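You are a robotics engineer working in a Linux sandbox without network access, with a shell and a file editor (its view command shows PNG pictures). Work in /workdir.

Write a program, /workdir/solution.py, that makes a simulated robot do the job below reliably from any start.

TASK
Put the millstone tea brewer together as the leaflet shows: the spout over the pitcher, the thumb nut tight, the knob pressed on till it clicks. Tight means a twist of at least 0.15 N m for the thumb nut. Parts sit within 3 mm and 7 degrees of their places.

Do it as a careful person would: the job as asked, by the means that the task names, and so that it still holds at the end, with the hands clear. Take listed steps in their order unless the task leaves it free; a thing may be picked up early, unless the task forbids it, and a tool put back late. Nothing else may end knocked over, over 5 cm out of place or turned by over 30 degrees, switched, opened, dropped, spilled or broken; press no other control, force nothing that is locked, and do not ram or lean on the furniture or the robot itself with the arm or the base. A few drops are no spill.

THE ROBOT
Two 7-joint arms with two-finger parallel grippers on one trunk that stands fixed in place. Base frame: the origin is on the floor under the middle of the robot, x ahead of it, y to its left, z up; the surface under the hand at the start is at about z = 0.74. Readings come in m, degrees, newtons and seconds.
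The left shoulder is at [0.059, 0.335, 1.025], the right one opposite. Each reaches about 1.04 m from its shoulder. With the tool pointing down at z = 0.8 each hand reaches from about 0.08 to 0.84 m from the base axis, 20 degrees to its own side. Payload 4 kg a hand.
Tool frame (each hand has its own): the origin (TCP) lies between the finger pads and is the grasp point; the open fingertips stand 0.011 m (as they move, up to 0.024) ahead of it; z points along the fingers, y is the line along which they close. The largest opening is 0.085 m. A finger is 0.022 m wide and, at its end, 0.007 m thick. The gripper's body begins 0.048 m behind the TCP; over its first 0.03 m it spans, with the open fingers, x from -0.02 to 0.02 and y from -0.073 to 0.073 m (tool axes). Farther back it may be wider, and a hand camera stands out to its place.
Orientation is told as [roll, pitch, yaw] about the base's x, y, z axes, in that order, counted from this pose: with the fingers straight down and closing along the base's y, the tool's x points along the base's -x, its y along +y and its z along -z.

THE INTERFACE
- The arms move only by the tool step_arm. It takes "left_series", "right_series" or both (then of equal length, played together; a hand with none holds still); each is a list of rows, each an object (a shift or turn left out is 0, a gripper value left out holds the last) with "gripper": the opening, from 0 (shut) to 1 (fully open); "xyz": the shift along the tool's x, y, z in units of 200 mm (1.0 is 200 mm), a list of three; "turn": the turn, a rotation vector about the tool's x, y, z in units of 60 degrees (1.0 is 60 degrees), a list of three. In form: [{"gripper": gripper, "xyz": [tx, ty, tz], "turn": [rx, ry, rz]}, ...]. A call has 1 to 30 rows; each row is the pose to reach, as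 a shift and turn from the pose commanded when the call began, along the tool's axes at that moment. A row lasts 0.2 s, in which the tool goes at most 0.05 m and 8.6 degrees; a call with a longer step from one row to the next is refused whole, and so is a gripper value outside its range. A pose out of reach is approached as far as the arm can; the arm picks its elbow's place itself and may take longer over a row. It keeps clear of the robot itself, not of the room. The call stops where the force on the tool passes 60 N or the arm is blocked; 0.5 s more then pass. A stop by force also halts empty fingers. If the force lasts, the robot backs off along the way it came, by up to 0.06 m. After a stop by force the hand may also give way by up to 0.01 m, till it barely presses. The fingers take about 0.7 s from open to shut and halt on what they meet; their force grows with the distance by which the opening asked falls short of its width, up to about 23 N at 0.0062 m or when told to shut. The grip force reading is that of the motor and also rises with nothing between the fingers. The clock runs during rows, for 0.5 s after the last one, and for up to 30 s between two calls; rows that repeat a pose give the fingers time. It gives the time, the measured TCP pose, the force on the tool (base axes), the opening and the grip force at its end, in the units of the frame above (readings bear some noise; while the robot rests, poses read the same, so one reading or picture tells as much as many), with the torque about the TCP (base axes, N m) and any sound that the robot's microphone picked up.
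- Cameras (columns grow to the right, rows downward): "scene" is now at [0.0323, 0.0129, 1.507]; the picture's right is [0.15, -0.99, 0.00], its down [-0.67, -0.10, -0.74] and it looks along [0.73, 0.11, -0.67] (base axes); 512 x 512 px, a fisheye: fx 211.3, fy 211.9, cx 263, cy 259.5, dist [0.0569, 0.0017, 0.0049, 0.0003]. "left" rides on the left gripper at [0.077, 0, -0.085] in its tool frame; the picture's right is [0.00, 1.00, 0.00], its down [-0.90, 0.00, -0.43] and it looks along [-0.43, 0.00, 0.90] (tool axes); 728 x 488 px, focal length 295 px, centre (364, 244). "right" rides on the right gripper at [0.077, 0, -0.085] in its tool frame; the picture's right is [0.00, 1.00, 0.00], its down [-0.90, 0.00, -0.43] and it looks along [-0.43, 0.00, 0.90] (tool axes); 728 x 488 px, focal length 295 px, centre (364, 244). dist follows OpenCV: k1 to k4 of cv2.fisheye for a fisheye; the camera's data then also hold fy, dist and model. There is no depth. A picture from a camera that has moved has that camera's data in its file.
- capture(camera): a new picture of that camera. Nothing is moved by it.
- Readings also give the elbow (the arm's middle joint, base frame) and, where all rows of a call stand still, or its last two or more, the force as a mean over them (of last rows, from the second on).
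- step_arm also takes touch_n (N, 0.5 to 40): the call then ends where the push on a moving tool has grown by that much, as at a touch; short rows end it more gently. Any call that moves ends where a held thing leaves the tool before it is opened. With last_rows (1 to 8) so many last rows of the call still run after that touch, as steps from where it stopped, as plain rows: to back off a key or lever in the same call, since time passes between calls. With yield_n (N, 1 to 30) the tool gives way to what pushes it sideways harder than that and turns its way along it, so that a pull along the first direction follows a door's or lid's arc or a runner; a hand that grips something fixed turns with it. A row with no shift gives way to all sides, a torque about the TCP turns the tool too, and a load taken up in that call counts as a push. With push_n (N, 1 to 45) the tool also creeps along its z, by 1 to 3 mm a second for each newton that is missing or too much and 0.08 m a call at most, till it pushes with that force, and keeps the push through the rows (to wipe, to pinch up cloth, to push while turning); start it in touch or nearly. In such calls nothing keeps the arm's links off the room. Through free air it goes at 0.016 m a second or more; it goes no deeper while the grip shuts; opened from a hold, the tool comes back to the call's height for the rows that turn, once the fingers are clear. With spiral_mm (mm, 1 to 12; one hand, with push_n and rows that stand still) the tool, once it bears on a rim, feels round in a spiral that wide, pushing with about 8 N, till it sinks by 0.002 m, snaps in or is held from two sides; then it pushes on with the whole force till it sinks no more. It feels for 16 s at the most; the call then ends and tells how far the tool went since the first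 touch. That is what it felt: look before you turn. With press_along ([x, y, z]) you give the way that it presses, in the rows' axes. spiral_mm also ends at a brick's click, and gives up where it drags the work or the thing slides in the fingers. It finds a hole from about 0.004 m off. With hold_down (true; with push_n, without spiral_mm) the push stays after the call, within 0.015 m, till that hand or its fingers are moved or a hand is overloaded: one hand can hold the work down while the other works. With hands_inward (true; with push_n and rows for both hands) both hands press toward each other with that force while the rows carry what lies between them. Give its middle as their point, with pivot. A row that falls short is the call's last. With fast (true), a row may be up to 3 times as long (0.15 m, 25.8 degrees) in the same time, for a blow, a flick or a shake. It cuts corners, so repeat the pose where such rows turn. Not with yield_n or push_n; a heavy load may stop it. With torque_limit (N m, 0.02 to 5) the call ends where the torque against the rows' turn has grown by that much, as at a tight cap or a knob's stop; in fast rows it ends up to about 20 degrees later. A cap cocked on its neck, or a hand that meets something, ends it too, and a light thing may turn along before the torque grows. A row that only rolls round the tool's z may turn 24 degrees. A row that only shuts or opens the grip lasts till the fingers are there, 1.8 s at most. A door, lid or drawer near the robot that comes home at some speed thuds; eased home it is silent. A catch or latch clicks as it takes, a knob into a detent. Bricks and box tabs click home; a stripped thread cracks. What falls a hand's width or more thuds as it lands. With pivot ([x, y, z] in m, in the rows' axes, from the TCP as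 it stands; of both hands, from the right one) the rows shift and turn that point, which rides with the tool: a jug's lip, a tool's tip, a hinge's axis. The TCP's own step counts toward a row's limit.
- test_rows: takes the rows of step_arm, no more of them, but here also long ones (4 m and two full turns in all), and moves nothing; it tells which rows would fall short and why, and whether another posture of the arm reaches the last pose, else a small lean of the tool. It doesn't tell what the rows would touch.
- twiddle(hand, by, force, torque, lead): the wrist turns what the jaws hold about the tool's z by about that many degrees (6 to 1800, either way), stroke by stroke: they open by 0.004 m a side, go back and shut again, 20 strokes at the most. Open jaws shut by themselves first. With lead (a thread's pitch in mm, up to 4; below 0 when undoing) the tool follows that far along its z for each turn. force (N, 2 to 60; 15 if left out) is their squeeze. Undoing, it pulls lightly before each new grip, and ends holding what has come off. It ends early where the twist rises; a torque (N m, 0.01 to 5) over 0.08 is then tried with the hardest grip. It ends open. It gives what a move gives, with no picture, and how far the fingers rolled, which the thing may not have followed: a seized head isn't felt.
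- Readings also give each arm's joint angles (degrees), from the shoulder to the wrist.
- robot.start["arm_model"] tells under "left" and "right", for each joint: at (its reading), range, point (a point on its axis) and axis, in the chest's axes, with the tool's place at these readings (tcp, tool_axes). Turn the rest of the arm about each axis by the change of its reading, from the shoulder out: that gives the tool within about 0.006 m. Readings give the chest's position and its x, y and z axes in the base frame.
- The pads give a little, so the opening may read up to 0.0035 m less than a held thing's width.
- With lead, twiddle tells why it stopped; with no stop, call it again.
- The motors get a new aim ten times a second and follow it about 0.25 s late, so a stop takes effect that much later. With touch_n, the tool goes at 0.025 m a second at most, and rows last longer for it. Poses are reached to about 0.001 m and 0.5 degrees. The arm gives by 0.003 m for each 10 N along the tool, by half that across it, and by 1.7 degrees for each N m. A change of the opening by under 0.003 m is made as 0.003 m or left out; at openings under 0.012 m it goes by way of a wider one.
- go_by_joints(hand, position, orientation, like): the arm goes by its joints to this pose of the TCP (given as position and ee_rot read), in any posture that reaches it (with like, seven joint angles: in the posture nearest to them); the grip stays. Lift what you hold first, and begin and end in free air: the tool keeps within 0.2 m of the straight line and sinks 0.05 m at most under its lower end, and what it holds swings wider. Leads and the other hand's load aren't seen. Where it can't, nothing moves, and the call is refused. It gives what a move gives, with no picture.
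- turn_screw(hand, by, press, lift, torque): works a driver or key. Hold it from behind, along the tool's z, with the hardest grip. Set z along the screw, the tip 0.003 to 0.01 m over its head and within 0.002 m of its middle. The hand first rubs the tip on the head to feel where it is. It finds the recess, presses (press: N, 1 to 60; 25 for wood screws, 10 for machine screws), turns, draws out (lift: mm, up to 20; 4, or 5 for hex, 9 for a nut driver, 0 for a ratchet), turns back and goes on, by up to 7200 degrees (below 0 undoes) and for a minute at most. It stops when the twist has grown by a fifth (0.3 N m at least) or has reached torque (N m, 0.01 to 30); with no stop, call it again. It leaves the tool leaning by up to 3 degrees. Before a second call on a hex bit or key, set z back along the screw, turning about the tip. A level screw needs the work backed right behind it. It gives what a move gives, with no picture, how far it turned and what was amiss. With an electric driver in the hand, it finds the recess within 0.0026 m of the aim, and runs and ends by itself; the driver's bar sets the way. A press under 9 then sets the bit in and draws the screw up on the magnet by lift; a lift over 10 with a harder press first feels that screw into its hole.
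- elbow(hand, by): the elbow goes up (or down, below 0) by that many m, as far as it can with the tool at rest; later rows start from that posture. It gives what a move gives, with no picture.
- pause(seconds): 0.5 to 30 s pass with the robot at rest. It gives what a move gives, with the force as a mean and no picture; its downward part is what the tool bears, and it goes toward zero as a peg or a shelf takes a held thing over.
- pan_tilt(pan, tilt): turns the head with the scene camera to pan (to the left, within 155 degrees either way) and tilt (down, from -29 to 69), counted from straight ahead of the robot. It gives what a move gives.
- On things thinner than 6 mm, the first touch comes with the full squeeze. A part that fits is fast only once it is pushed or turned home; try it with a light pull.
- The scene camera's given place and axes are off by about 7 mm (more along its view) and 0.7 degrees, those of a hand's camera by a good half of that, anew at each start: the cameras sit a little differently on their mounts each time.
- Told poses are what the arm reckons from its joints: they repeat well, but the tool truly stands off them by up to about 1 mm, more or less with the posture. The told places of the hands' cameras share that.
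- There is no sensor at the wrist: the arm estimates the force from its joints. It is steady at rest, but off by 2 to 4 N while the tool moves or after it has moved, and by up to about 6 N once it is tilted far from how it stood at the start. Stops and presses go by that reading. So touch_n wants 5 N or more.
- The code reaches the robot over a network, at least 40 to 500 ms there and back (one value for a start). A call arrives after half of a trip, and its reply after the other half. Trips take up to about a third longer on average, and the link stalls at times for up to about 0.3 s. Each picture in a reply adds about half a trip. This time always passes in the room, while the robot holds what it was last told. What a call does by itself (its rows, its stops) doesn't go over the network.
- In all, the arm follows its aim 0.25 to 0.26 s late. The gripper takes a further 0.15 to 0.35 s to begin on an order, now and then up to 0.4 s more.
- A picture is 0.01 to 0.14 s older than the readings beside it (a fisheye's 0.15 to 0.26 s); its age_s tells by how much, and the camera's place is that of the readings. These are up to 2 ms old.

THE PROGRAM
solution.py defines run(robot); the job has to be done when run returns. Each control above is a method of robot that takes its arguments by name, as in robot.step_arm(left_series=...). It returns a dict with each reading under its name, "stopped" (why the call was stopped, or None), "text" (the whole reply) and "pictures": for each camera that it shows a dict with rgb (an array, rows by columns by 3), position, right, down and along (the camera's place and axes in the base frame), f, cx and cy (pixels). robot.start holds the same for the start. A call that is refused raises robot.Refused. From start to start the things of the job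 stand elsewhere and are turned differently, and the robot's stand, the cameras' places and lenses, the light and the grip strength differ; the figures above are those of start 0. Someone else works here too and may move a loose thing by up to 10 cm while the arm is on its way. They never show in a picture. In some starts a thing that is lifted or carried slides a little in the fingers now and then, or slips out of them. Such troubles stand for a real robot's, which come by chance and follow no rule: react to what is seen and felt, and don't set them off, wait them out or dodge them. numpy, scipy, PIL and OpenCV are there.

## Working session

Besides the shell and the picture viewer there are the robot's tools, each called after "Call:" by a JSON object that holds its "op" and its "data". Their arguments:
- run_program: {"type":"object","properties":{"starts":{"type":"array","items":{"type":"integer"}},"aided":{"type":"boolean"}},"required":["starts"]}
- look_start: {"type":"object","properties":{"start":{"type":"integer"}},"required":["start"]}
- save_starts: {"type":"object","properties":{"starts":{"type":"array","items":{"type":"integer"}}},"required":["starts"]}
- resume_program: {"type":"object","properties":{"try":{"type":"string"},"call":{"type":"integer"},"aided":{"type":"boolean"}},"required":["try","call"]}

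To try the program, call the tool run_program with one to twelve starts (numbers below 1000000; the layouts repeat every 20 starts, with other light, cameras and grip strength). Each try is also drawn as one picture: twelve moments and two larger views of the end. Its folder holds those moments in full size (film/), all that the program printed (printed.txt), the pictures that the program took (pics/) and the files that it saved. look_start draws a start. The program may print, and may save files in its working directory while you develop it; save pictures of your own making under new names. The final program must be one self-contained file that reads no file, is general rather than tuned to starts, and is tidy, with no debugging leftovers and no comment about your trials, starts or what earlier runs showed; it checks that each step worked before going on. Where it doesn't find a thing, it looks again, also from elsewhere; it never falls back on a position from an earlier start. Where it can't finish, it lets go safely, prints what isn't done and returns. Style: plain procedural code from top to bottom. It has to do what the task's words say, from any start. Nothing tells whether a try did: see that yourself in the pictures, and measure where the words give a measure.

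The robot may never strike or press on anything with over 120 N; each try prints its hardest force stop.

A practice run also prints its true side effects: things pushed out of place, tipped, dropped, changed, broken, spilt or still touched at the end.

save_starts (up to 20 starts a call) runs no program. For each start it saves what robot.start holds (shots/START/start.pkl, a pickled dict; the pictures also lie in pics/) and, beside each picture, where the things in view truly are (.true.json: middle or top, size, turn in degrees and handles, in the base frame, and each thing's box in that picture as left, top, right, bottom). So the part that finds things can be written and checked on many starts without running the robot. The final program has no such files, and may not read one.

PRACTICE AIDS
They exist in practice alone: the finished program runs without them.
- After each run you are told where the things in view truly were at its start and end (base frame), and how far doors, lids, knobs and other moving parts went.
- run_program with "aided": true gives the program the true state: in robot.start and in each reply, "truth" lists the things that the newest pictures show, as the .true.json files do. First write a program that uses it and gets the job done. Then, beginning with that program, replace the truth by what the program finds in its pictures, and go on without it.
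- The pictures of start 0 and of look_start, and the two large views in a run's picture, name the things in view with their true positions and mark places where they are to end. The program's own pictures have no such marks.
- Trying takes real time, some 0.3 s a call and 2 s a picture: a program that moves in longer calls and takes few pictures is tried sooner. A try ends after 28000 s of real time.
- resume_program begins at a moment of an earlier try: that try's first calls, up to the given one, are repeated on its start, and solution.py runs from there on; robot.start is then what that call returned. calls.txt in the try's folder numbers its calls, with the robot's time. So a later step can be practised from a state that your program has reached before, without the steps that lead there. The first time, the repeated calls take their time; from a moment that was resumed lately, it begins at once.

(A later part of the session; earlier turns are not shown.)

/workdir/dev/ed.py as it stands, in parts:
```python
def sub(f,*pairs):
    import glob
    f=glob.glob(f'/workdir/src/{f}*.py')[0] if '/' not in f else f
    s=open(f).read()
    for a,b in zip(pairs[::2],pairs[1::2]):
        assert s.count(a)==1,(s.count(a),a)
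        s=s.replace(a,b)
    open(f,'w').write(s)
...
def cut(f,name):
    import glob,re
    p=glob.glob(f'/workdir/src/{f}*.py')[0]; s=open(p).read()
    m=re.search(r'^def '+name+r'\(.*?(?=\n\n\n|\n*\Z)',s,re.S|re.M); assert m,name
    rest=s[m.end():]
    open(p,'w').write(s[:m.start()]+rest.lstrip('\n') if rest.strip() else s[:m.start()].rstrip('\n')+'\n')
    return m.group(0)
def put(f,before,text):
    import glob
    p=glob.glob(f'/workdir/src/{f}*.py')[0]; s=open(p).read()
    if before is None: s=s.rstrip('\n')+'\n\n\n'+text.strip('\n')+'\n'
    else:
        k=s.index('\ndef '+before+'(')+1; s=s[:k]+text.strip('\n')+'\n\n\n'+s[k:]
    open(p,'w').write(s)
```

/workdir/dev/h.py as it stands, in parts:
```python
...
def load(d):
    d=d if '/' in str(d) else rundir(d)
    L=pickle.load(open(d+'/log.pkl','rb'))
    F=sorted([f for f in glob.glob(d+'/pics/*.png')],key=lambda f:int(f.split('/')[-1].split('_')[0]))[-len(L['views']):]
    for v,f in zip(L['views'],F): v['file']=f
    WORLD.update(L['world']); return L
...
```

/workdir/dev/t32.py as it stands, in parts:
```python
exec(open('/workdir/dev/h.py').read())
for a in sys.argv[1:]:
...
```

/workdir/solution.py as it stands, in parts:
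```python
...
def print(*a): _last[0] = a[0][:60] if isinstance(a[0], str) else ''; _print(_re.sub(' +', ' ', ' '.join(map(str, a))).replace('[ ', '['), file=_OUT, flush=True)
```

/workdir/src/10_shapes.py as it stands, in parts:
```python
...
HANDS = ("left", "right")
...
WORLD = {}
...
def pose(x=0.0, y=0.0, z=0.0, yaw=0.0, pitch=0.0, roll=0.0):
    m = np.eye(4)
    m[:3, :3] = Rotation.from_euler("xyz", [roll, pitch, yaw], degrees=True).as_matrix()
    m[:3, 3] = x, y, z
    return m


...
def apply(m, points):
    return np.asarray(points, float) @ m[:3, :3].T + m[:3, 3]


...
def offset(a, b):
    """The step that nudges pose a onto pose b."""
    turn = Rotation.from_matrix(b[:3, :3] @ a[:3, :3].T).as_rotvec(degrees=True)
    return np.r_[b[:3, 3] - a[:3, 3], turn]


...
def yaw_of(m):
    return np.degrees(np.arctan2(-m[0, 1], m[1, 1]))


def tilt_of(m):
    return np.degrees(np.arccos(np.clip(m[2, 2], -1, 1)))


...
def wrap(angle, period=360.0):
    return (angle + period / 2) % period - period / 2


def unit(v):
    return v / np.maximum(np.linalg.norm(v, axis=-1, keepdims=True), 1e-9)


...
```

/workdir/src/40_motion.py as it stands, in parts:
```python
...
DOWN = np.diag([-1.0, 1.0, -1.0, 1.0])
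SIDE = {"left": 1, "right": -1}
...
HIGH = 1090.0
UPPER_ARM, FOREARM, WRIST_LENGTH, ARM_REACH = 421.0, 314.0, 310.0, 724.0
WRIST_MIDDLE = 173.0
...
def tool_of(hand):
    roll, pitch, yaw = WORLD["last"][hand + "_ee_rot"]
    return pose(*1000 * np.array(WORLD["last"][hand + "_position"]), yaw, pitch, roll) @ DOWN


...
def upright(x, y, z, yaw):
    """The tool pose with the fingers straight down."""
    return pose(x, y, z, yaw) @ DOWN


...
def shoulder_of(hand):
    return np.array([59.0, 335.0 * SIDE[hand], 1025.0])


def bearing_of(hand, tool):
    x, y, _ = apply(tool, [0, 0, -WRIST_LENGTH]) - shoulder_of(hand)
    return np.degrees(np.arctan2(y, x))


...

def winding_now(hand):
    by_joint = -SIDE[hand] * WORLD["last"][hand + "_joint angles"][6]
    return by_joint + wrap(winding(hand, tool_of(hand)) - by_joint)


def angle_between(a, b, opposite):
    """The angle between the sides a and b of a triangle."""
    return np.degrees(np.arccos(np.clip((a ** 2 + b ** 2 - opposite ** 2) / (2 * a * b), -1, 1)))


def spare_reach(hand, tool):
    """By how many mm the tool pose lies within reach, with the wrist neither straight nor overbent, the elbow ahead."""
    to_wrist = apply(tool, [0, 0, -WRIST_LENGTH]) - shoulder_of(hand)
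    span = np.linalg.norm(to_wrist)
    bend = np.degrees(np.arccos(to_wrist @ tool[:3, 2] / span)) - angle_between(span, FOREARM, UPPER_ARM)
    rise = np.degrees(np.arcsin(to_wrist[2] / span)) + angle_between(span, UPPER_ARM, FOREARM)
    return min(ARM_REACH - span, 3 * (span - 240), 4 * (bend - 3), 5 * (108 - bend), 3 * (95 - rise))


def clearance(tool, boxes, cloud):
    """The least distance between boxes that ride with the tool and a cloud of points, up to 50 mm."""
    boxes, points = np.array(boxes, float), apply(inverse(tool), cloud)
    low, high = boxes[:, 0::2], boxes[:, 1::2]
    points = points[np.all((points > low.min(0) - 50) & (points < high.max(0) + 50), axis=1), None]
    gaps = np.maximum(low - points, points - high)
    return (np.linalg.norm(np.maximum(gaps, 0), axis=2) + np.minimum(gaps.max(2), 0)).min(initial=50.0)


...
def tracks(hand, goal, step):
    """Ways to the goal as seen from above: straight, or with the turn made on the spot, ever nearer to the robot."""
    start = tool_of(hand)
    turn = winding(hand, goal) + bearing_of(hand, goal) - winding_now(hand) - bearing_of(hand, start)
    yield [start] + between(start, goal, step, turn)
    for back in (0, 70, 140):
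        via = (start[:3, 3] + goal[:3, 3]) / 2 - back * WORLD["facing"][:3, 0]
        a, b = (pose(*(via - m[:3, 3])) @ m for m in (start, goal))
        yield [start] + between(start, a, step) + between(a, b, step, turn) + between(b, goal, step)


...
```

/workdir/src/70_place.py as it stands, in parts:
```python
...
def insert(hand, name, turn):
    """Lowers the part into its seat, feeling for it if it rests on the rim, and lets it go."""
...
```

Call:
{"op": "run_program", "data": {"starts": [101,102,103,104], "aided": true}}

```text
start 101: the program ran to its end; ended at 282 s after 229 calls; force stops 0; side effects: none; picture: runs/025_start101/film.png
truly, at the start (base frame, m): brewer base middle [0.514, 0.036, 0.749], turned -37.0 degrees; brewer pillar middle [0.475, 0.243, 0.788], turned -151.0 degrees; brewer pitcher middle [0.416, 0.168, 0.764], turned -61.0 degrees; brewer cup middle [0.654, 0.061, 0.754], turned -47.0 degrees; spouted mill bed middle [0.303, 0.111, 0.75], turned 22.0 degrees; nylon washer middle [0.443, -0.053, 0.768], turned 120.0 degrees; millstone bowl middle [0.693, -0.035, 0.771], turned 133.0 degrees; crank handle middle [0.603, 0.085, 0.766], turned -133.0 degrees; infuser basket middle [0.637, -0.207, 0.758], turned -42.0 degrees; millstone lid middle [0.715, -0.137, 0.752], turned 44.0 degrees; thumb nut middle [0.34, 0.154, 0.746], turned -30.0 degrees; lid knob middle [0.359, 0.196, 0.75], turned -35.0 degrees; brewer leaflet middle [0.686, 0.198, 0.886], turned -45.0 degrees; parts holder middle [0.464, -0.09, 0.757], turned -60.0 degrees
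truly, at the end (base frame, m): brewer base middle [0.514, 0.036, 0.749], turned -37.0 degrees; brewer pillar middle [0.462, 0.075, 0.796], turned -128.0 degrees; brewer pitcher middle [0.527, 0.027, 0.778], turned -126.0 degrees; brewer cup middle [0.578, -0.012, 0.768], turned -13.0 degrees; spouted mill bed middle [0.472, 0.068, 0.832], turned -37.0 degrees; nylon washer middle [0.463, 0.075, 0.83], turned 130.0 degrees; millstone bowl middle [0.693, -0.035, 0.771], turned 133.0 degrees; infuser basket middle [0.637, -0.207, 0.758], turned -42.0 degrees; millstone lid middle [0.715, -0.137, 0.752], turned 44.0 degrees; thumb nut middle [0.34, 0.154, 0.746], turned -30.0 degrees; lid knob middle [0.359, 0.196, 0.75], turned -35.0 degrees
real 283 cpu 42 done 5 Not done: nut, bowl, basket, lid, handle, knob JUDGE nut [-122.9   79.5  -93. ] y0 t0; bowl [ 238.  -117.9  -88. ] y-10 t0; basket [ 174.1 -281.5 -122. ] y-0 t0; lid [ 252.1 -211.5 -152. ] y0 t0

start 102: the program ran to its end; ended at 321 s after 232 calls; force stops 0; side effects: none; picture: runs/025_start102/film.png
truly, at the start (base frame, m): brewer base middle [0.508, 0.213, 0.749], turned -86.0 degrees; brewer pillar middle [0.606, 0.28, 0.788], turned -15.0 degrees; brewer pitcher middle [0.59, 0.404, 0.764], turned -26.0 degrees; brewer cup middle [0.608, 0.111, 0.754], turned 89.0 degrees; spouted mill bed middle [0.354, 0.39, 0.75], turned -83.0 degrees; nylon washer middle [0.397, 0.27, 0.768], turned 88.0 degrees; millstone bowl middle [0.567, -0.021, 0.771], turned 111.0 degrees; crank handle middle [0.415, 0.036, 0.766], turned -85.0 degrees; infuser basket middle [0.354, 0.104, 0.758], turned 105.0 degrees; millstone lid middle [0.37, -0.029, 0.752], turned 133.0 degrees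; thumb nut middle [0.343, 0.209, 0.746], turned 146.0 degrees; lid knob middle [0.478, 0.403, 0.75], turned -117.0 degrees; parts holder middle [0.395, 0.228, 0.757], turned -92.0 degrees; brewer leaflet middle [0.722, 0.205, 0.886], turned -90.0 degrees; oolong packet middle [0.485, -0.22, 0.757], turned -86.0 degrees; boxed cup pair middle [0.385, -0.22, 0.759], turned -90.0 degrees
truly, at the end (base frame, m): brewer base middle [0.508, 0.213, 0.749], turned -86.0 degrees; brewer pillar middle [0.504, 0.277, 0.796], turned 4.0 degrees; brewer pitcher middle [0.509, 0.197, 0.778], turned -174.0 degrees; brewer cup middle [0.514, 0.134, 0.768], turned 142.0 degrees; spouted mill bed middle [0.504, 0.265, 0.832], turned -86.0 degrees; nylon washer middle [0.503, 0.277, 0.83], turned 96.0 degrees; millstone bowl middle [0.567, -0.021, 0.771], turned 111.0 degrees; infuser basket middle [0.354, 0.104, 0.758], turned 105.0 degrees; millstone lid middle [0.37, -0.029, 0.752], turned 133.0 degrees; thumb nut middle [0.343, 0.209, 0.746], turned 146.0 degrees; lid knob middle [0.478, 0.403, 0.75], turned -117.0 degrees; shipping carton back bottom flap middle [0.401, -0.565, 0.751], turned to 0.0 degrees (shut 90.0, open 0.0); shipping carton front bottom flap middle [0.401, -0.425, 0.742], turned to 0.0 degrees (shut 90.0, open 0.0); shipping carton back wall middle [0.485, -0.565, 0.751], turned to 178.0 degrees (shut 90.0, open 0.0); shipping carton left bottom flap middle [0.405, -0.395, 0.748], turned to 0.0 degrees (shut 90.0, open 0.0); red tape gun middle [0.479, -0.79, 0.769], turned 0.0 degrees
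truly, parts that move: shipping carton back bottom flap turns from 90 (shut) to 0 (open) degrees: 0 at the start, 0 to 0 on the way, 0 at the end; shipping carton front bottom flap turns from 90 (shut) to 0 (open) degrees: 0 at the start, 0 to 0 on the way, 0 at the end; shipping carton back wall turns from 90 (shut) to 0 (open) degrees: 178 at the start, 178 to 178 on the way, 178 at the end; shipping carton left bottom flap turns from 90 (shut) to 0 (open) degrees: 0 at the start, 0 to 0 on the way, 0 at the end
real 292 cpu 38 done 5 Not done: nut, bowl, basket, lid, handle, knob JUDGE nut [-160.5  -67.8  -93. ] y-0 t0; bowl [  67.6 -308.6  -88. ] y17 t0; basket [-149.5 -172.8 -122. ] y-0 t0; lid [-133.5 -305.8 -152. ] y-0 t0

start 103: the program ran to its end; ended at 290 s after 227 calls; force stops 0; side effects: none; picture: runs/025_start103/film.png
truly, at the start (base frame, m): brewer base middle [0.472, 0.12, 0.749], turned -91.0 degrees; brewer pillar middle [0.544, 0.282, 0.788], turned 49.0 degrees; brewer pitcher middle [0.466, 0.292, 0.764], turned -91.0 degrees; brewer cup middle [0.568, 0.044, 0.754], turned 90.0 degrees; spouted mill bed middle [0.296, 0.335, 0.75], turned -31.0 degrees; nylon washer middle [0.331, 0.204, 0.768], turned 89.0 degrees; millstone bowl middle [0.473, -0.063, 0.771], turned 162.0 degrees; crank handle middle [0.382, 0.039, 0.766], turned -169.0 degrees; infuser basket middle [0.312, 0.028, 0.758], turned -127.0 degrees; millstone lid middle [0.345, -0.145, 0.752], turned 30.0 degrees; thumb nut middle [0.411, 0.374, 0.746], turned -174.0 degrees; lid knob middle [0.396, -0.069, 0.75], turned -8.0 degrees; boxed caddy middle [0.535, -0.27, 0.76], turned -86.0 degrees; brewer leaflet middle [0.675, 0.155, 0.886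], turned -90.0 degrees; oolong packet middle [0.435, -0.27, 0.757], turned -86.0 degrees; boxed cup pair middle [0.335, -0.27, 0.759], turned -90.0 degrees
truly, at the end (base frame, m): brewer base middle [0.472, 0.12, 0.749], turned -91.0 degrees; brewer pillar middle [0.474, 0.184, 0.796], turned -1.0 degrees; brewer pitcher middle [0.472, 0.103, 0.778], turned 179.0 degrees; brewer cup middle [0.471, 0.04, 0.768], turned 139.0 degrees; spouted mill bed middle [0.473, 0.172, 0.832], turned -91.0 degrees; nylon washer middle [0.474, 0.183, 0.83], turned 98.0 degrees; millstone bowl middle [0.473, -0.063, 0.771], turned 162.0 degrees; infuser basket middle [0.312, 0.028, 0.758], turned -127.0 degrees; millstone lid middle [0.345, -0.145, 0.752], turned 30.0 degrees; thumb nut middle [0.411, 0.374, 0.746], turned -174.0 degrees; lid knob middle [0.396, -0.069, 0.75], turned -8.0 degrees; shipping carton back bottom flap middle [0.351, -0.615, 0.751], turned to 0.0 degrees (shut 90.0, open 0.0); shipping carton front bottom flap middle [0.351, -0.475, 0.742], turned to 0.0 degrees (shut 90.0, open 0.0); shipping carton back wall middle [0.435, -0.615, 0.751], turned to 178.0 degrees (shut 90.0, open 0.0); shipping carton left bottom flap middle [0.355, -0.445, 0.748], turned to 0.0 degrees (shut 90.0, open 0.0); shipping carton middle [0.435, -0.475, 0.742], turned -90.0 degrees
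truly, parts that move: shipping carton back bottom flap turns from 90 (shut) to 0 (open) degrees: 0 at the start, 0 to 0 on the way, 0 at the end; shipping carton front bottom flap turns from 90 (shut) to 0 (open) degrees: 0 at the start, 0 to 0 on the way, 0 at the end; shipping carton back wall turns from 90 (shut) to 0 (open) degrees: 178 at the start, 178 to 178 on the way, 178 at the end; shipping carton left bottom flap turns from 90 (shut) to 0 (open) degrees: 0 at the start, 0 to 0 on the way, 0 at the end
real 281 cpu 42 done 5 Not done: nut, bowl, basket, lid, handle, knob JUDGE nut [-62.1 190.  -93. ] y0 t0; bowl [  10.8 -250.5  -88. ] y73 t0; basket [-161.1 -156.  -122. ] y-0 t0; lid [-128.1 -329.  -152. ] y-0 t0

start 104: the program ran to its end; ended at 348 s after 253 calls; force stops 0; side effects: none; picture: runs/025_start104/film.png
truly, at the start (base frame, m): brewer base middle [0.515, 0.205, 0.749], turned -90.0 degrees; brewer pillar middle [0.519, 0.366, 0.788], turned 160.0 degrees; brewer pitcher middle [0.598, 0.396, 0.764], turned 71.0 degrees; brewer cup middle [0.539, 0.037, 0.754], turned 16.0 degrees; spouted mill bed middle [0.403, 0.393, 0.75], turned 86.0 degrees; nylon washer middle [0.391, 0.273, 0.768], turned 86.0 degrees; millstone bowl middle [0.573, -0.057, 0.771], turned -106.0 degrees; crank handle middle [0.54, 0.433, 0.766], turned 135.0 degrees; infuser basket middle [0.403, 0.075, 0.758], turned 75.0 degrees; millstone lid middle [0.372, -0.038, 0.752], turned -137.0 degrees; thumb nut middle [0.322, 0.13, 0.746], turned 111.0 degrees; lid knob middle [0.607, 0.248, 0.75], turned 68.0 degrees; parts holder middle [0.388, 0.231, 0.757], turned -94.0 degrees; oolong packet middle [0.485, -0.22, 0.757],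 turned -86.0 degrees; brewer leaflet middle [0.722, 0.169, 0.886], turned -88.0 degrees; boxed cup pair middle [0.385, -0.22, 0.759], turned -90.0 degrees
truly, at the end (base frame, m): brewer base middle [0.515, 0.205, 0.749], turned -90.0 degrees; brewer pillar middle [0.515, 0.269, 0.796], turned 180.0 degrees; brewer pitcher middle [0.515, 0.189, 0.778], turned 179.0 degrees; brewer cup middle [0.515, 0.125, 0.768], turned 26.0 degrees; spouted mill bed middle [0.516, 0.258, 0.832], turned -90.0 degrees; nylon washer middle [0.516, 0.27, 0.83], turned 91.0 degrees; millstone bowl middle [0.573, -0.057, 0.771], turned -106.0 degrees; crank handle middle [0.54, 0.433, 0.766], turned 135.0 degrees; infuser basket middle [0.403, 0.075, 0.758], turned 75.0 degrees; millstone lid middle [0.372, -0.038, 0.752], turned -137.0 degrees; thumb nut middle [0.322, 0.13, 0.746], turned 111.0 degrees; shipping carton back bottom flap middle [0.401, -0.565, 0.751], turned to 0.0 degrees (shut 90.0, open 0.0); shipping carton front bottom flap middle [0.401, -0.425, 0.742], turned to 0.0 degrees (shut 90.0, open 0.0); shipping carton back wall middle [0.485, -0.565, 0.751], turned to 178.0 degrees (shut 90.0, open 0.0); shipping carton left bottom flap middle [0.405, -0.395, 0.748], turned to 0.0 degrees (shut 90.0, open 0.0); red tape gun middle [0.479, -0.79, 0.769], turned 0.0 degrees
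truly, parts that move: shipping carton back bottom flap turns from 90 (shut) to 0 (open) degrees: 0 at the start, 0 to 0 on the way, 0 at the end; shipping carton front bottom flap turns from 90 (shut) to 0 (open) degrees: 0 at the start, 0 to 0 on the way, 0 at the end; shipping carton back wall turns from 90 (shut) to 0 (open) degrees: 178 at the start, 178 to 178 on the way, 178 at the end; shipping carton left bottom flap turns from 90 (shut) to 0 (open) degrees: 0 at the start, 0 to 0 on the way, 0 at the end
real 317 cpu 48 done 5 Not done: nut, bowl, basket, lid, handle, knob JUDGE nut [-193. -139.  -93.] y-0 t0; bowl [  61.2 -314.9  -88. ] y164 t0; basket [-112. -194. -122.] y-0 t0; lid [-143. -307. -152.] y-0 t0
```

```bash
cd /workdir && grep -h -E "grip washer|trying" runs/025_start10*/dbg.txt | cut -c1-200; grep -h "grip washer" runs/02[0-3]_*/dbg.txt | awk '{print $5}' | tr '\n' ' '; echo; ls runs/024_start102/pics | tr '\n' ' ' | cut -c1-900; echo; sed -n 195,260p runs/024_start102/calls.txt | tr '\n' ';'
```

```text
#204 v43 grip washer 28.9 [0.3 -0. -0.2 0.2 0.1 -0.3] [0.3 0. -0.3 0.1 0.5 0. ] 0.58 [443.8 -52.8 790.4 123.4 180. ]
#207 v43 grip washer 28.3 [1.1 0.1 0.1 -0.1 0.1 -0. ] [0.1 0. -0.1 -0. 0.7 0. ] 0.56 [396.4 269.5 790.5 136.1 180. ]
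#202 v43 grip washer 28.8 [-0.4 -0.1 0.6 -0.4 0. -0.2] [0.2 -0. -0.3 -0.1 0.6 0. ] 0.58 [330.8 204.1 790.5 90.5 180. ]
#228 v47 grip washer 28.8 [1.6 -0. 0.5 -0.2 0.4 -0. ] [0.1 0. 0.1 0. 1. 0. ] 0.57 [390.6 273. 790.4 84.8 180. ]
28.8 28.7 28.3 28.8 28.4 28.0 28.9 28.9 28.8 28.3 28.9 28.8 28.8 28.2 28.8 28.8 28.0 28.8 28.1 28.8 28.9 28.8 28.1 28.1 28.9 28.8 28.5 28.8 28.0 28.0 28.8 28.8 28.7 28.4 28.3 28.8 27.9 27.9 28.4 27.9 26.4 27.9 27.9 28.8 28.9 28.5 28.7 
000_left.json 000_left.png 000_right.json 000_right.png 000_scene.json 000_scene.png 007_right.json 007_right.png 018_left.json 018_left.png 023_left.json 023_left.png 028_left.json 028_left.png 033_left.json 033_left.png 037_left.json 037_left.png 042_left.json 042_left.png 047_left.json 047_left.png 052_left.json 052_left.png 060_left.json 060_left.png 065_left.json 065_left.png 072_left.json 072_left.png 078_left.json 078_left.png 083_left.json 083_left.png 090_left.json 090_left.png 095_left.json 095_left.png 099_left.json 099_left.png 105_left.json 105_left.png 110_left.json 110_left.png 117_left.json 117_left.png 124_left.json 124_left.png 128_left.json 128_left.png 135_left.json 135_left.png 139_left.json 139_left.png 144_left.json 144_left.png 149_left.json 149_left.png 153_left.json 153_left.png 160_left.json 160_left.png 165_left.json 165_left.png 170_left.json 170_left.png 176

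195 282.3 s step_arm;196 283.5 s pause;197 283.8 s capture;198 284.3 s test_rows;199 285.7 s step_arm;200 286.9 s pause;201 287.2 s capture;202 288.6 s step_arm;203 289.7 s step_arm;204 290.9 s step_arm;205 292.6 s step_arm;206 294.4 s step_arm;207 296.8 s step_arm;208 297.2 s test_rows;209 301.6 s step_arm;210 302.8 s pause;211 303.1 s capture;212 303.5 s test_rows;213 307.2 s step_arm;214 308.5 s pause;215 308.8 s capture;216 309.2 s test_rows;217 312.8 s step_arm;218 314.0 s pause;219 314.3 s capture;220 314.8 s test_rows;221 318.1 s step_arm;222 319.4 s pause;223 319.6 s capture;224 320.6 s test_rows;225 322.3 s step_arm;226 323.6 s pause;227 323.8 s capture;228 324.4 s test_rows;229 327.9 s step_arm;230 329.2 s pause;231 329.4 s capture;232 330.0 s test_rows;233 333.5 s step_arm;234 334.8 s pause;235 335.0 s capture;236 335.6 s test_rows;237 339.1 s step_arm;238 340.4 s pause;239 340.6 s capture;240 354.6 s test_rows;241 360.1 s step_arm;242 362.3 s step_arm;243 363.5 s pause;244 363.8 s capture;245 364.3 s test_rows;246 365.9 s step_arm;247 367.1 s pause;248 367.4 s capture;249 368.7 s step_arm;250 369.9 s step_arm;251 371.0 s step_arm;252 372.6 s step_arm;253 373.8 s pause;254 374.1 s capture;255 375.6 s step_arm;256 376.9 s test_rows;257 379.4 s step_arm;258 380.7 s pause;259 380.9 s capture;260 381.5 s test_rows;
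```

```bash
cd /workdir && cat > dev/peek.py <<'E'
def run(robot):
    print(robot.start["text"])
    print([(t['name'], t['centre'], t.get('tilt')) for t in robot.start.get('truth') or [] if 'washer' in t['name'] or 'pitcher' in t['name']])
    r = robot.pause(seconds=1.0)
    print(r['left_grip_width'], r['left_grip_force'])
    robot.capture(camera='left')
E
cp dev/peek.py solution.py
```

```text
(no output)
```

Call:
{"op": "resume_program", "data": {"try": "024_start102", "call": 205, "aided": true}}

```text
start 102: the program ran to its end; ended at 295 s after 2 calls; force stops 0; side effects: mb block is still touched; picture: runs/026_start102/film.png
truly, at the start (base frame, m): brewer base middle [0.508, 0.213, 0.749], turned -86.0 degrees; brewer pillar middle [0.606, 0.28, 0.788], turned -15.0 degrees; brewer pitcher middle [0.59, 0.404, 0.764], turned -26.0 degrees; brewer cup middle [0.608, 0.111, 0.754], turned 89.0 degrees; spouted mill bed middle [0.354, 0.39, 0.75], turned -83.0 degrees; nylon washer middle [0.397, 0.27, 0.768], turned 88.0 degrees; millstone bowl middle [0.567, -0.021, 0.771], turned 111.0 degrees; crank handle middle [0.415, 0.036, 0.766], turned -85.0 degrees; infuser basket middle [0.354, 0.104, 0.758], turned 105.0 degrees; millstone lid middle [0.37, -0.029, 0.752], turned 133.0 degrees; thumb nut middle [0.343, 0.209, 0.746], turned 146.0 degrees; lid knob middle [0.478, 0.403, 0.75], turned -117.0 degrees; parts holder middle [0.395, 0.228, 0.757], turned -92.0 degrees; brewer leaflet middle [0.722, 0.205, 0.886], turned -90.0 degrees; oolong packet middle [0.485, -0.22, 0.757], turned -86.0 degrees; boxed cup pair middle [0.385, -0.22, 0.759], turned -90.0 degrees
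truly, at the end (base frame, m): brewer base middle [0.508, 0.213, 0.749], turned -86.0 degrees; brewer pillar middle [0.503, 0.277, 0.796], turned 4.0 degrees; brewer pitcher middle [0.508, 0.197, 0.778], turned -174.0 degrees; brewer cup middle [0.513, 0.134, 0.768], turned 153.0 degrees; spouted mill bed middle [0.504, 0.265, 0.832], turned -86.0 degrees; nylon washer middle [0.396, 0.269, 0.768], turned 94.0 degrees; millstone bowl middle [0.567, -0.021, 0.771], turned 111.0 degrees; infuser basket middle [0.354, 0.104, 0.758], turned 105.0 degrees; millstone lid middle [0.37, -0.029, 0.752], turned 133.0 degrees; thumb nut middle [0.343, 0.209, 0.746], turned 146.0 degrees; lid knob middle [0.478, 0.403, 0.75], turned -117.0 degrees; parts holder middle [0.396, 0.228, 0.757], turned -92.0 degrees; shipping carton back bottom flap middle [0.401, -0.565, 0.751], turned to 0.0 degrees (shut 90.0, open 0.0); brewer leaflet middle [0.722, 0.205, 0.886], turned -90.0 degrees; shipping carton front bottom flap middle [0.401, -0.425, 0.742], turned to 0.0 degrees (shut 90.0, open 0.0); shipping carton back wall middle [0.485, -0.565, 0.751], turned to 178.0 degrees (shut 90.0, open 0.0)
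truly, parts that move: shipping carton back bottom flap turns from 90 (shut) to 0 (open) degrees: 0 at the start, 0 to 0 on the way, 0 at the end; shipping carton front bottom flap turns from 90 (shut) to 0 (open) degrees: 0 at the start, 0 to 0 on the way, 0 at the end; shipping carton back wall turns from 90 (shut) to 0 (open) degrees: 178 at the start, 178 to 178 on the way, 178 at the end; shipping carton left bottom flap turns from 90 (shut) to 0 (open) degrees: 0 at the start, 0 to 0 on the way, 0 at the end
clock: 292.6
left_position: [0.3971, 0.2697, 0.7974]
left_ee_rot: [0.1, 0.4, 135.2]
left_wrist_force: [-2.0, 0.8, 13.8]
left_mean force: [-1.81, 0.58, 9.01]
left_wrist_torque: [-0.2, -0.03, -0.02]
left_grip_width: 0.0
left_grip_force: 34.7
left_joint angles: [32.3, 31.7, 30.7, 126.2, -33.5, 29.9, 69.1]
left_elbow: [0.2531, 0.2161, 1.3811]
right_position: [0.218, -0.6128, 0.9611]
right_ee_rot: [0.0, -0.1, -120.0]
right_wrist_force: [0.0, 1.1, 1.0]
right_mean force: [0.16, 0.65, 1.11]
right_wrist_torque: [-0.35, -0.2, 0.08]
right_grip_width: 0.0851
right_grip_force: 0.0
right_joint angles: [-36.3, 8.2, 28.0, 115.5, -4.4, 57.2, 126.4]
right_elbow: [0.107, -0.3719, 1.441]
left joints allow a turn about the tool's z of: [210.0, -280.0]
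chest position: [-0.0002, 0.0, 1.0247]
chest axes: [[1.0, 0.0, 0.0002], [0.0, 1.0, 0.0001], [-0.0002, -0.0001, 1.0]]
head pan, tilt: [14.4, 57.4]
[('brewer pitcher', [0.508, 0.197, 0.778], 0), ('nylon washer', [0.396, 0.269, 0.768], 0)]
0.0 35.0
```

```bash
cd /workdir && cat > dev/peek.py <<'E'
def run(robot):
    print('\n'.join(l for l in robot.start["text"].split('\n') if not l.startswith(('right','chest','head'))))
    r = robot.pause(seconds=1.0)
    print(r['left_position'], r['left_grip_width'], r['left_wrist_force'])
    robot.capture(camera='left')
E
cp dev/peek.py solution.py
```

```text
(no output)
```

Call:
{"op": "resume_program", "data": {"try": "024_start102", "call": 204, "aided": true}}

```text
start 102: the program ran to its end; ended at 293 s after 2 calls; force stops 0; side effects: none; picture: runs/027_start102/film.png
truly, at the start (base frame, m): brewer base middle [0.508, 0.213, 0.749], turned -86.0 degrees; brewer pillar middle [0.606, 0.28, 0.788], turned -15.0 degrees; brewer pitcher middle [0.59, 0.404, 0.764], turned -26.0 degrees; brewer cup middle [0.608, 0.111, 0.754], turned 89.0 degrees; spouted mill bed middle [0.354, 0.39, 0.75], turned -83.0 degrees; nylon washer middle [0.397, 0.27, 0.768], turned 88.0 degrees; millstone bowl middle [0.567, -0.021, 0.771], turned 111.0 degrees; crank handle middle [0.415, 0.036, 0.766], turned -85.0 degrees; infuser basket middle [0.354, 0.104, 0.758], turned 105.0 degrees; millstone lid middle [0.37, -0.029, 0.752], turned 133.0 degrees; thumb nut middle [0.343, 0.209, 0.746], turned 146.0 degrees; lid knob middle [0.478, 0.403, 0.75], turned -117.0 degrees; parts holder middle [0.395, 0.228, 0.757], turned -92.0 degrees; brewer leaflet middle [0.722, 0.205, 0.886], turned -90.0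 degrees; oolong packet middle [0.485, -0.22, 0.757], turned -86.0 degrees; boxed cup pair middle [0.385, -0.22, 0.759], turned -90.0 degrees
truly, at the end (base frame, m): brewer base middle [0.508, 0.213, 0.749], turned -86.0 degrees; brewer pillar middle [0.503, 0.277, 0.796], turned 4.0 degrees; brewer pitcher middle [0.508, 0.197, 0.778], turned -174.0 degrees; brewer cup middle [0.513, 0.134, 0.768], turned 153.0 degrees; spouted mill bed middle [0.504, 0.265, 0.832], turned -86.0 degrees; nylon washer middle [0.397, 0.27, 0.768], turned 88.0 degrees; millstone bowl middle [0.567, -0.021, 0.771], turned 111.0 degrees; infuser basket middle [0.354, 0.104, 0.758], turned 105.0 degrees; millstone lid middle [0.37, -0.029, 0.752], turned 133.0 degrees; thumb nut middle [0.343, 0.209, 0.746], turned 146.0 degrees; lid knob middle [0.478, 0.403, 0.75], turned -117.0 degrees; parts holder middle [0.395, 0.228, 0.757], turned -92.0 degrees; shipping carton back bottom flap middle [0.401, -0.565, 0.751], turned to 0.0 degrees (shut 90.0, open 0.0); brewer leaflet middle [0.722, 0.205, 0.886], turned -90.0 degrees; shipping carton front bottom flap middle [0.401, -0.425, 0.742], turned to 0.0 degrees (shut 90.0, open 0.0); shipping carton back wall middle [0.485, -0.565, 0.751], turned to 178.0 degrees (shut 90.0, open 0.0)
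truly, parts that move: shipping carton back bottom flap turns from 90 (shut) to 0 (open) degrees: 0 at the start, 0 to 0 on the way, 0 at the end; shipping carton front bottom flap turns from 90 (shut) to 0 (open) degrees: 0 at the start, 0 to 0 on the way, 0 at the end; shipping carton back wall turns from 90 (shut) to 0 (open) degrees: 178 at the start, 178 to 178 on the way, 178 at the end; shipping carton left bottom flap turns from 90 (shut) to 0 (open) degrees: 0 at the start, 0 to 0 on the way, 0 at the end
clock: 290.9
left_position: [0.3959, 0.2704, 0.7914]
left_ee_rot: [0.0, -0.1, 135.3]
left_wrist_force: [-0.8, 0.2, 1.1]
left_wrist_torque: [-0.15, -0.04, 0.18]
left_grip_width: 0.0348
left_grip_force: 0.0
left_joint angles: [32.3, 32.7, 30.4, 126.3, -33.9, 29.2, 69.1]
left_elbow: [0.2582, 0.2129, 1.3769]
left joints allow a turn about the tool's z of: [210.0, -280.0]
[0.3959, 0.2703, 0.7915] 0.0348 [-0.9, 0.1, 1.0]
```

Call:
{"op": "resume_program", "data": {"try": "024_start103", "call": 141, "aided": true}}

```text
start 103: the program ran to its end; ended at 271 s after 2 calls; force stops 0; side effects: none; picture: runs/028_start103/film.png
truly, at the start (base frame, m): brewer base middle [0.472, 0.12, 0.749], turned -91.0 degrees; brewer pillar middle [0.544, 0.282, 0.788], turned 49.0 degrees; brewer pitcher middle [0.466, 0.292, 0.764], turned -91.0 degrees; brewer cup middle [0.568, 0.044, 0.754], turned 90.0 degrees; spouted mill bed middle [0.296, 0.335, 0.75], turned -31.0 degrees; nylon washer middle [0.331, 0.204, 0.768], turned 89.0 degrees; millstone bowl middle [0.473, -0.063, 0.771], turned 162.0 degrees; crank handle middle [0.382, 0.039, 0.766], turned -169.0 degrees; infuser basket middle [0.312, 0.028, 0.758], turned -127.0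 degrees; millstone lid middle [0.345, -0.145, 0.752], turned 30.0 degrees; thumb nut middle [0.411, 0.374, 0.746], turned -174.0 degrees; lid knob middle [0.396, -0.069, 0.75], turned -8.0 degrees; boxed caddy middle [0.535, -0.27, 0.76], turned -86.0 degrees; brewer leaflet middle [0.675, 0.155, 0.886], turned -90.0 degrees; oolong packet middle [0.435, -0.27, 0.757], turned -86.0 degrees; boxed cup pair middle [0.335, -0.27, 0.759], turned -90.0 degrees
truly, at the end (base frame, m): brewer base middle [0.472, 0.12, 0.749], turned -91.0 degrees; brewer pillar middle [0.473, 0.183, 0.796], turned -1.0 degrees; brewer pitcher middle [0.45, 0.324, 0.765], turned -170.0 degrees; brewer cup middle [0.568, 0.044, 0.754], turned 90.0 degrees; spouted mill bed middle [0.296, 0.335, 0.75], turned -31.0 degrees; nylon washer middle [0.331, 0.204, 0.768], turned 89.0 degrees; millstone bowl middle [0.473, -0.063, 0.771], turned 162.0 degrees; infuser basket middle [0.312, 0.028, 0.758], turned -127.0 degrees; millstone lid middle [0.345, -0.145, 0.752], turned 30.0 degrees; thumb nut middle [0.411, 0.374, 0.746], turned -174.0 degrees; lid knob middle [0.396, -0.069, 0.75], turned -8.0 degrees; shipping carton back bottom flap middle [0.351, -0.615, 0.751], turned to 0.0 degrees (shut 90.0, open 0.0); parts holder middle [0.33, 0.162, 0.757], turned -91.0 degrees; shipping carton front bottom flap middle [0.351, -0.475, 0.742], turned to 0.0 degrees (shut 90.0, open 0.0); shipping carton back wall middle [0.435, -0.615, 0.751], turned to 178.0 degrees (shut 90.0, open 0.0); shipping carton left bottom flap middle [0.355, -0.445, 0.748], turned to 0.0 degrees (shut 90.0, open 0.0)
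truly, parts that move: shipping carton back bottom flap turns from 90 (shut) to 0 (open) degrees: 0 at the start, 0 to 0 on the way, 0 at the end; shipping carton front bottom flap turns from 90 (shut) to 0 (open) degrees: 0 at the start, 0 to 0 on the way, 0 at the end; shipping carton back wall turns from 90 (shut) to 0 (open) degrees: 178 at the start, 178 to 178 on the way, 178 at the end; shipping carton left bottom flap turns from 90 (shut) to 0 (open) degrees: 0 at the start, 0 to 0 on the way, 0 at the end
clock: 268.3
left_position: [0.4079, 0.3877, 0.8221]
left_ee_rot: [-136.7, 55.6, 12.2]
left_wrist_force: [-1.0, 2.7, -2.0]
left_wrist_torque: [0.16, -0.65, 0.02]
left_grip_width: 0.0672
left_grip_force: 0.1
left_joint angles: [-119.0, 126.1, -48.3, 111.4, -10.7, 46.3, 175.2]
left_elbow: [-0.1129, 0.6261, 0.781]
left hand out of reach, approached as far as the arm can: row 1 (row 1: joint 2, 7 at its end (1 is at the shoulder); short by 0.003 m and 3.0 degrees)
left joints allow a turn about the tool's z of: [0.0, -360.0]
[0.408, 0.3877, 0.8221] 0.0672 [-1.0, 2.6, -2.0]
```

```bash
cd /workdir && python3 - <<'E'
import cv2,glob,numpy as np,json
F=sorted(glob.glob('runs/024_start103/pics/*.png'))[-4:]+sorted(glob.glob('runs/028_start103/pics/*left.png'))[-1:]
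print(F)
for f in F: j=json.load(open(f[:-3]+'json')); print({k:np.round(j[k],3).tolist() for k in ('position','along','right') if k in j})
ims=[cv2.resize(cv2.imread(f),(546,366)) for f in F]; ims.append(ims[0]*0)
cv2.imwrite('pics/z.png',np.vstack([np.hstack(ims[:3]),np.hstack(ims[3:6])]))
E
```

```text
['runs/024_start103/pics/159_left.png', 'runs/024_start103/pics/163_left.png', 'runs/024_start103/pics/177_left.png', 'runs/024_start103/pics/182_left.png', 'runs/028_start103/pics/170_left.png']
{'position': [0.444, 0.37, 0.954], 'along': [-0.055, 0.427, -0.902], 'right': [-0.992, -0.128, 0.0]}
{'position': [0.442, 0.39, 0.946], 'along': [0.038, -0.312, -0.949], 'right': [-0.992, -0.125, 0.001]}
{'position': [0.443, 0.37, 0.954], 'along': [-0.054, 0.424, -0.904], 'right': [-0.991, -0.135, -0.004]}
{'position': [0.441, 0.389, 0.946], 'along': [0.038, -0.314, -0.948], 'right': [-0.99, -0.138, 0.006]}
{'position': [0.304, 0.424, 0.851], 'along': [0.898, -0.44, 0.016], 'right': [-0.4, -0.83, -0.388]}
```

View /workdir/pics/z.png

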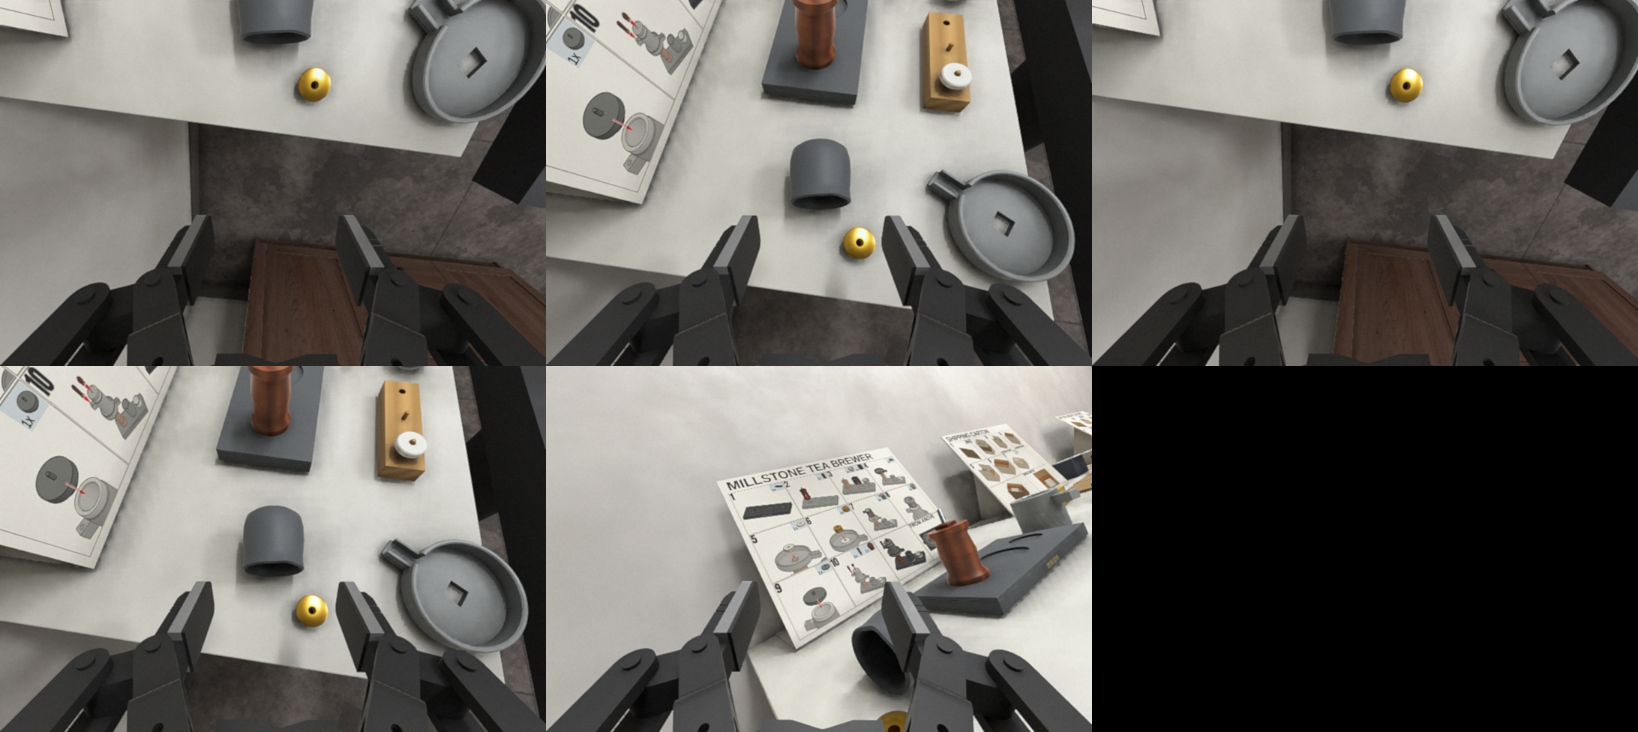

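```bash
cd /workdir && cat > /tmp/e.py <<'E'
import sys,re; sys.path.insert(0,'/workdir/dev')
from ed import *
for n in 'bearing_of','winding','yaw_for','winding_now','angle_between','spare_reach': cut('40',n)
put('40','clearance','''
def to_wrist(hand, tool):
    return apply(tool, [0, 0, -WRIST_LENGTH]) - shoulder_of(hand)


def bearing_of(hand, tool):
    x, y, _ = to_wrist(hand, tool)
    return np.degrees(np.arctan2(y, x))


def arm_for(hand, tool):
    """The directions of the upper arm and the forearm at this tool pose, with the elbow up."""
    way = to_wrist(hand, tool)
    span, ahead = np.linalg.norm(way), unit(way)
    cosine = np.clip((span ** 2 + UPPER_ARM ** 2 - FOREARM ** 2) / (2 * span * UPPER_ARM), -0.999, 0.999)
    upper = cosine * ahead + np.sqrt(1 - cosine ** 2) * unit([0, 0, 1] - ahead[2] * ahead)
    return upper, unit(way - UPPER_ARM * upper)


def winding(hand, tool):
    """How far the wrist is wound from the middle of its range at this tool pose."""
    x, y, _ = arm_for(hand, tool)[1] @ tool[:3, :3]
    return wrap(np.degrees(np.arctan2(-y, -x)) - WRIST_MIDDLE * SIDE[hand])


def winding_now(hand):
    by_joint = -SIDE[hand] * WORLD["last"][hand + "_joint angles"][6]
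    return by_joint + wrap(winding(hand, tool_of(hand)) - by_joint)


def yaw_for(hand, x, y, wound):
    """The yaw at which the left wrist is wound that far over the point, or the right one as its mirror image."""
    return bearing_of(hand, upright(x, y, HIGH, 0)) + (WRIST_MIDDLE + wound) * SIDE[hand]


def spare_reach(hand, tool):
    """By how many mm the tool pose lies within reach, with the wrist neither straight nor overbent, the elbow ahead."""
    way, (upper, fore) = to_wrist(hand, tool), arm_for(hand, tool)
    span, inward = np.linalg.norm(way), unit(fore * (fore @ upper) - upper)
    bend = np.degrees(np.arctan2(inward @ tool[:3, 2], fore @ tool[:3, 2]))
    rise = np.degrees(np.arctan2(upper[2], upper @ unit(way * [1, 1, 0])))
    return min(ARM_REACH - span, 3 * (span - 240), 4 * (bend - 3), 5 * (108 - bend), 3 * (95 - rise))
''')
sub('40','''    turn = winding(hand, goal) + bearing_of(hand, goal) - winding_now(hand) - bearing_of(hand, start)
''','''    turn = winding(hand, goal) + bearing_of(hand, goal) - winding_now(hand) - bearing_of(hand, start)
    turn += wrap(yaw_of(goal) - yaw_of(start) - turn)
''')
E
python3 /tmp/e.py; cat > dev/t40.py <<'E'
exec(open('/workdir/dev/h.py').read())
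R=[]
for d in sorted(glob.glob('runs/02[23]_*')):
    try: L=pickle.load(open(d+'/log.pkl','rb'))
    except Exception: continue
    last={}
    for n,c,a,r in L['calls']:
        if 'left_position' not in r: continue
        WORLD['last']=r
        for h in HANDS:
            t=tool_of(h)
            if h in last and np.abs(offset(t,last[h])).max()<20: continue
            last[h]=t
            j=r[h+'_joint angles']; by=-SIDE[h]*j[6]
            old=wrap(yaw_of(t)-bearing_of(h,t)-WRIST_MIDDLE*SIDE[h])
            e=np.linalg.norm(shoulder_of(h)+UPPER_ARM*arm_for(h,t)[0]-1000*np.array(r[h+'_elbow']))
            R.append((SIDE[h],180-tilt_of(t),wrap(old-by),wrap(winding(h,t)-by),e,by,j[5],spare_reach(h,t)))
R=np.array(R)
for s in 1,-1:
  for lo,hi in (0,5),(5,25),(25,80):
    m=(R[:,0]==s)&(R[:,1]>=lo)&(R[:,1]<hi)
    print(s,lo,hi,m.sum(),*[np.percentile(R[m,k],[0,5,50,95,100]).round() for k in (2,3,4)])
E
python3 dev/t40.py
```

```text
1 0 5 3761 [-66. -31.  -0.  34.  74.] [-66. -31.  -0.  34.  75.] [  0.   4.  58. 199. 428.]
1 5 25 48 [-47. -44.  -4.  19.  29.] [-38. -26.  -2.  29.  42.] [  5.  13.  56. 160. 178.]
1 25 80 72 [-74. -62. -20.  57.  77.] [-107. -106.  -47.   36.   38.] [  4.  39. 252. 499. 519.]
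-1 0 5 847 [-54. -19.   4.  30.  64.] [-54. -18.   4.  30.  64.] [  1.   7.  68. 197. 407.]
-1 5 25 35 [-11. -10.  23.  56.  70.] [-21. -15.  -0.  30.  76.] [  2.   3.  29. 292. 447.]
-1 25 80 46 [-56. -52.  15.  66.  76.] [-112.  -39.   -6.   76.  104.] [  4.  11.  64. 357. 402.]
```

```bash
cd /workdir && cat > /tmp/t.py <<'E'
exec(open('/workdir/dev/h.py').read())
for lean in 0,22,44,-44:
    t=pose(448,335,790,97,lean)@DOWN
    print(lean,t[:3,2].round(2),wrap(yaw_of(t)-bearing_of('left',t)-173),winding('left',t),spare_reach('left',t))
R=[]
for d in sorted(glob.glob('runs/02[0235]_*')):
    try: L=pickle.load(open(d+'/log.pkl','rb'))
    except Exception: continue
    out=[]
    for n,c,a,r in L['calls']:
        if 'left_position' not in r: continue
        WORLD['last']=r
        for h in HANDS:
            t=tool_of(h); e=1000*np.array(r[h+'_elbow']); up=shoulder_of(h)+UPPER_ARM*arm_for(h,t)[0]
            out.append((round(up[2]-e[2]),n,h,round(180-tilt_of(t)),round(winding(h,t)),r[h+'_joint angles'][6],e.round()))
    print(d[5:],max(out,key=lambda o:o[0]))
E
python3 /tmp/t.py
```

```text
0 [ 0.  0. -1.] -76.0 -76.0 105.02843679022453
22 [ 0.05 -0.37 -0.93] -93.09221901779146 -126.50486235363064 107.74109953409399
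44 [ 0.08 -0.69 -0.72] -106.50694671861967 -150.04933605520878 153.43373170545374
-44 [-0.08  0.69 -0.72] -48.76370753216858 -18.018478199444985 166.43396677356344
020_start20 (33, 111, 'left', 0, 160, -130.0, array([ 413.,  272., 1246.]))
020_start25 (60, 359, 'left', 0, 169, 158.0, array([ 324.,  438., 1334.]))
020_start26 (185, 452, 'left', 0, -142, 83.9, array([ 319.,  592., 1228.]))
020_start31 (61, 22, 'left', 0, -146, 115.2, array([ 314.,  378., 1357.]))
020_start32 (56, 351, 'left', 0, -175, 146.1, array([ 363.,  313., 1317.]))
020_start34 (309, 1353, 'left', 0, -55, 175.4, array([ 470.,  381., 1104.]))
020_start37 (58, 380, 'left', 0, 164, 170.6, array([ 373.,  410., 1294.]))
020_start39 (106, 87, 'left', 35, 160, -58.2, array([  58.,    0., 1286.]))
020_start41 (71, 519, 'left', 0, -141, 117.4, array([ 371.,  333., 1308.]))
020_start48 (43, 394, 'left', 0, -157, 131.0, array([ 292.,  415., 1365.]))
020_start50 (67, 192, 'right', 0, 150, 123.3, array([ 349., -407., 1321.]))
020_start61 (71, 540, 'left', 0, -141, 117.5, array([ 372.,  332., 1307.]))
022_start0 (44, 443, 'left', 0, 117, -73.9, array([ 260.,  124., 1333.]))
022_start1 (147, 948, 'left', 0, 119, -44.3, array([ 126.,   -1., 1276.]))
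022_start10 (146, 560, 'left', 0, -141, 100.1, array([ 414.,  417., 1236.]))
022_start11 (286, 610, 'right', 58, 155, 70.1, array([ 353., -628.,  976.]))
022_start2 (193, 613, 'left', 0, -142, 88.3, array([ 345.,  569., 1222.]))
022_start3 (160, 365, 'left', 0, -142, 89.9, array([ 344.,  532., 1261.]))
022_start4 (136, 695, 'right', 0, 141, 106.6, array([ 406., -475., 1217.]))
022_start5 (278, 209, 'right', 10, 90, 14.0, array([  45., -728., 1162.]))
022_start6 (163, 155, 'left', 56, -158, 84.3, array([ 239.,  692., 1144.]))
022_start7 (146, 326, 'left', 0, 117, -53.7, array([ 263.,   41., 1254.]))
022_start8 (93, 445, 'left', 0, -149, 109.2, array([ 331.,  472., 1314.]))
022_start9 (200, 574, 'left', 70, -177, 100.3, array([  57.,  749., 1062.]))
023_start0 (73, 1057, 'left', 0, -141, 113.1, array([ 400.,  326., 1273.]))
023_start1 (102, 704, 'left', 0, -142, 92.9, array([ 335.,  455., 1318.]))
023_start10 (212, 676, 'left', 69, -148, 95.7, array([ 298.,  677., 1009.]))
023_start11 (58, 442, 'left', 0, -179, 152.2, array([ 351.,  381., 1324.]))
023_start12 (148, 261, 'left', 0, -142, 86.2, array([ 392.,  412., 1270.]))
023_start13 (220, 129, 'right', 44, -120, -17.4, array([ -43.,   76., 1065.]))
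023_start2 (100, 414, 'left', 0, 118, -58.7, array([ 198.,   60., 1317.]))
023_start3 (459, 1140, 'left', 55, -145, 39.8, array([298., 655., 902.]))
023_start4 (161, 134, 'left', 57, -151, 79.5, array([ 377.,  581., 1142.]))
023_start6 (177, 678, 'right', 0, 114, 56.4, array([ -94., -640., 1265.]))
023_start7 (93, 18, 'left', 0, -151, 107.0, array([ 119.,  594., 1348.]))
023_start8 (101, 415, 'left', 0, -148, 107.8, array([ 336.,  477., 1306.]))
025_start101 (33, 22, 'left', 0, -146, 130.8, array([ 348.,  256., 1323.]))
025_start102 (87, 91, 'left', 0, 112, -62.3, array([ 404.,  188., 1221.]))
025_start103 (41, 1, 'right', 0, 159, 139.4, array([ 261., -433., 1380.]))
025_start104 (32, 14, 'left', 0, -150, 134.6, array([ 284.,  289., 1379.]))
```

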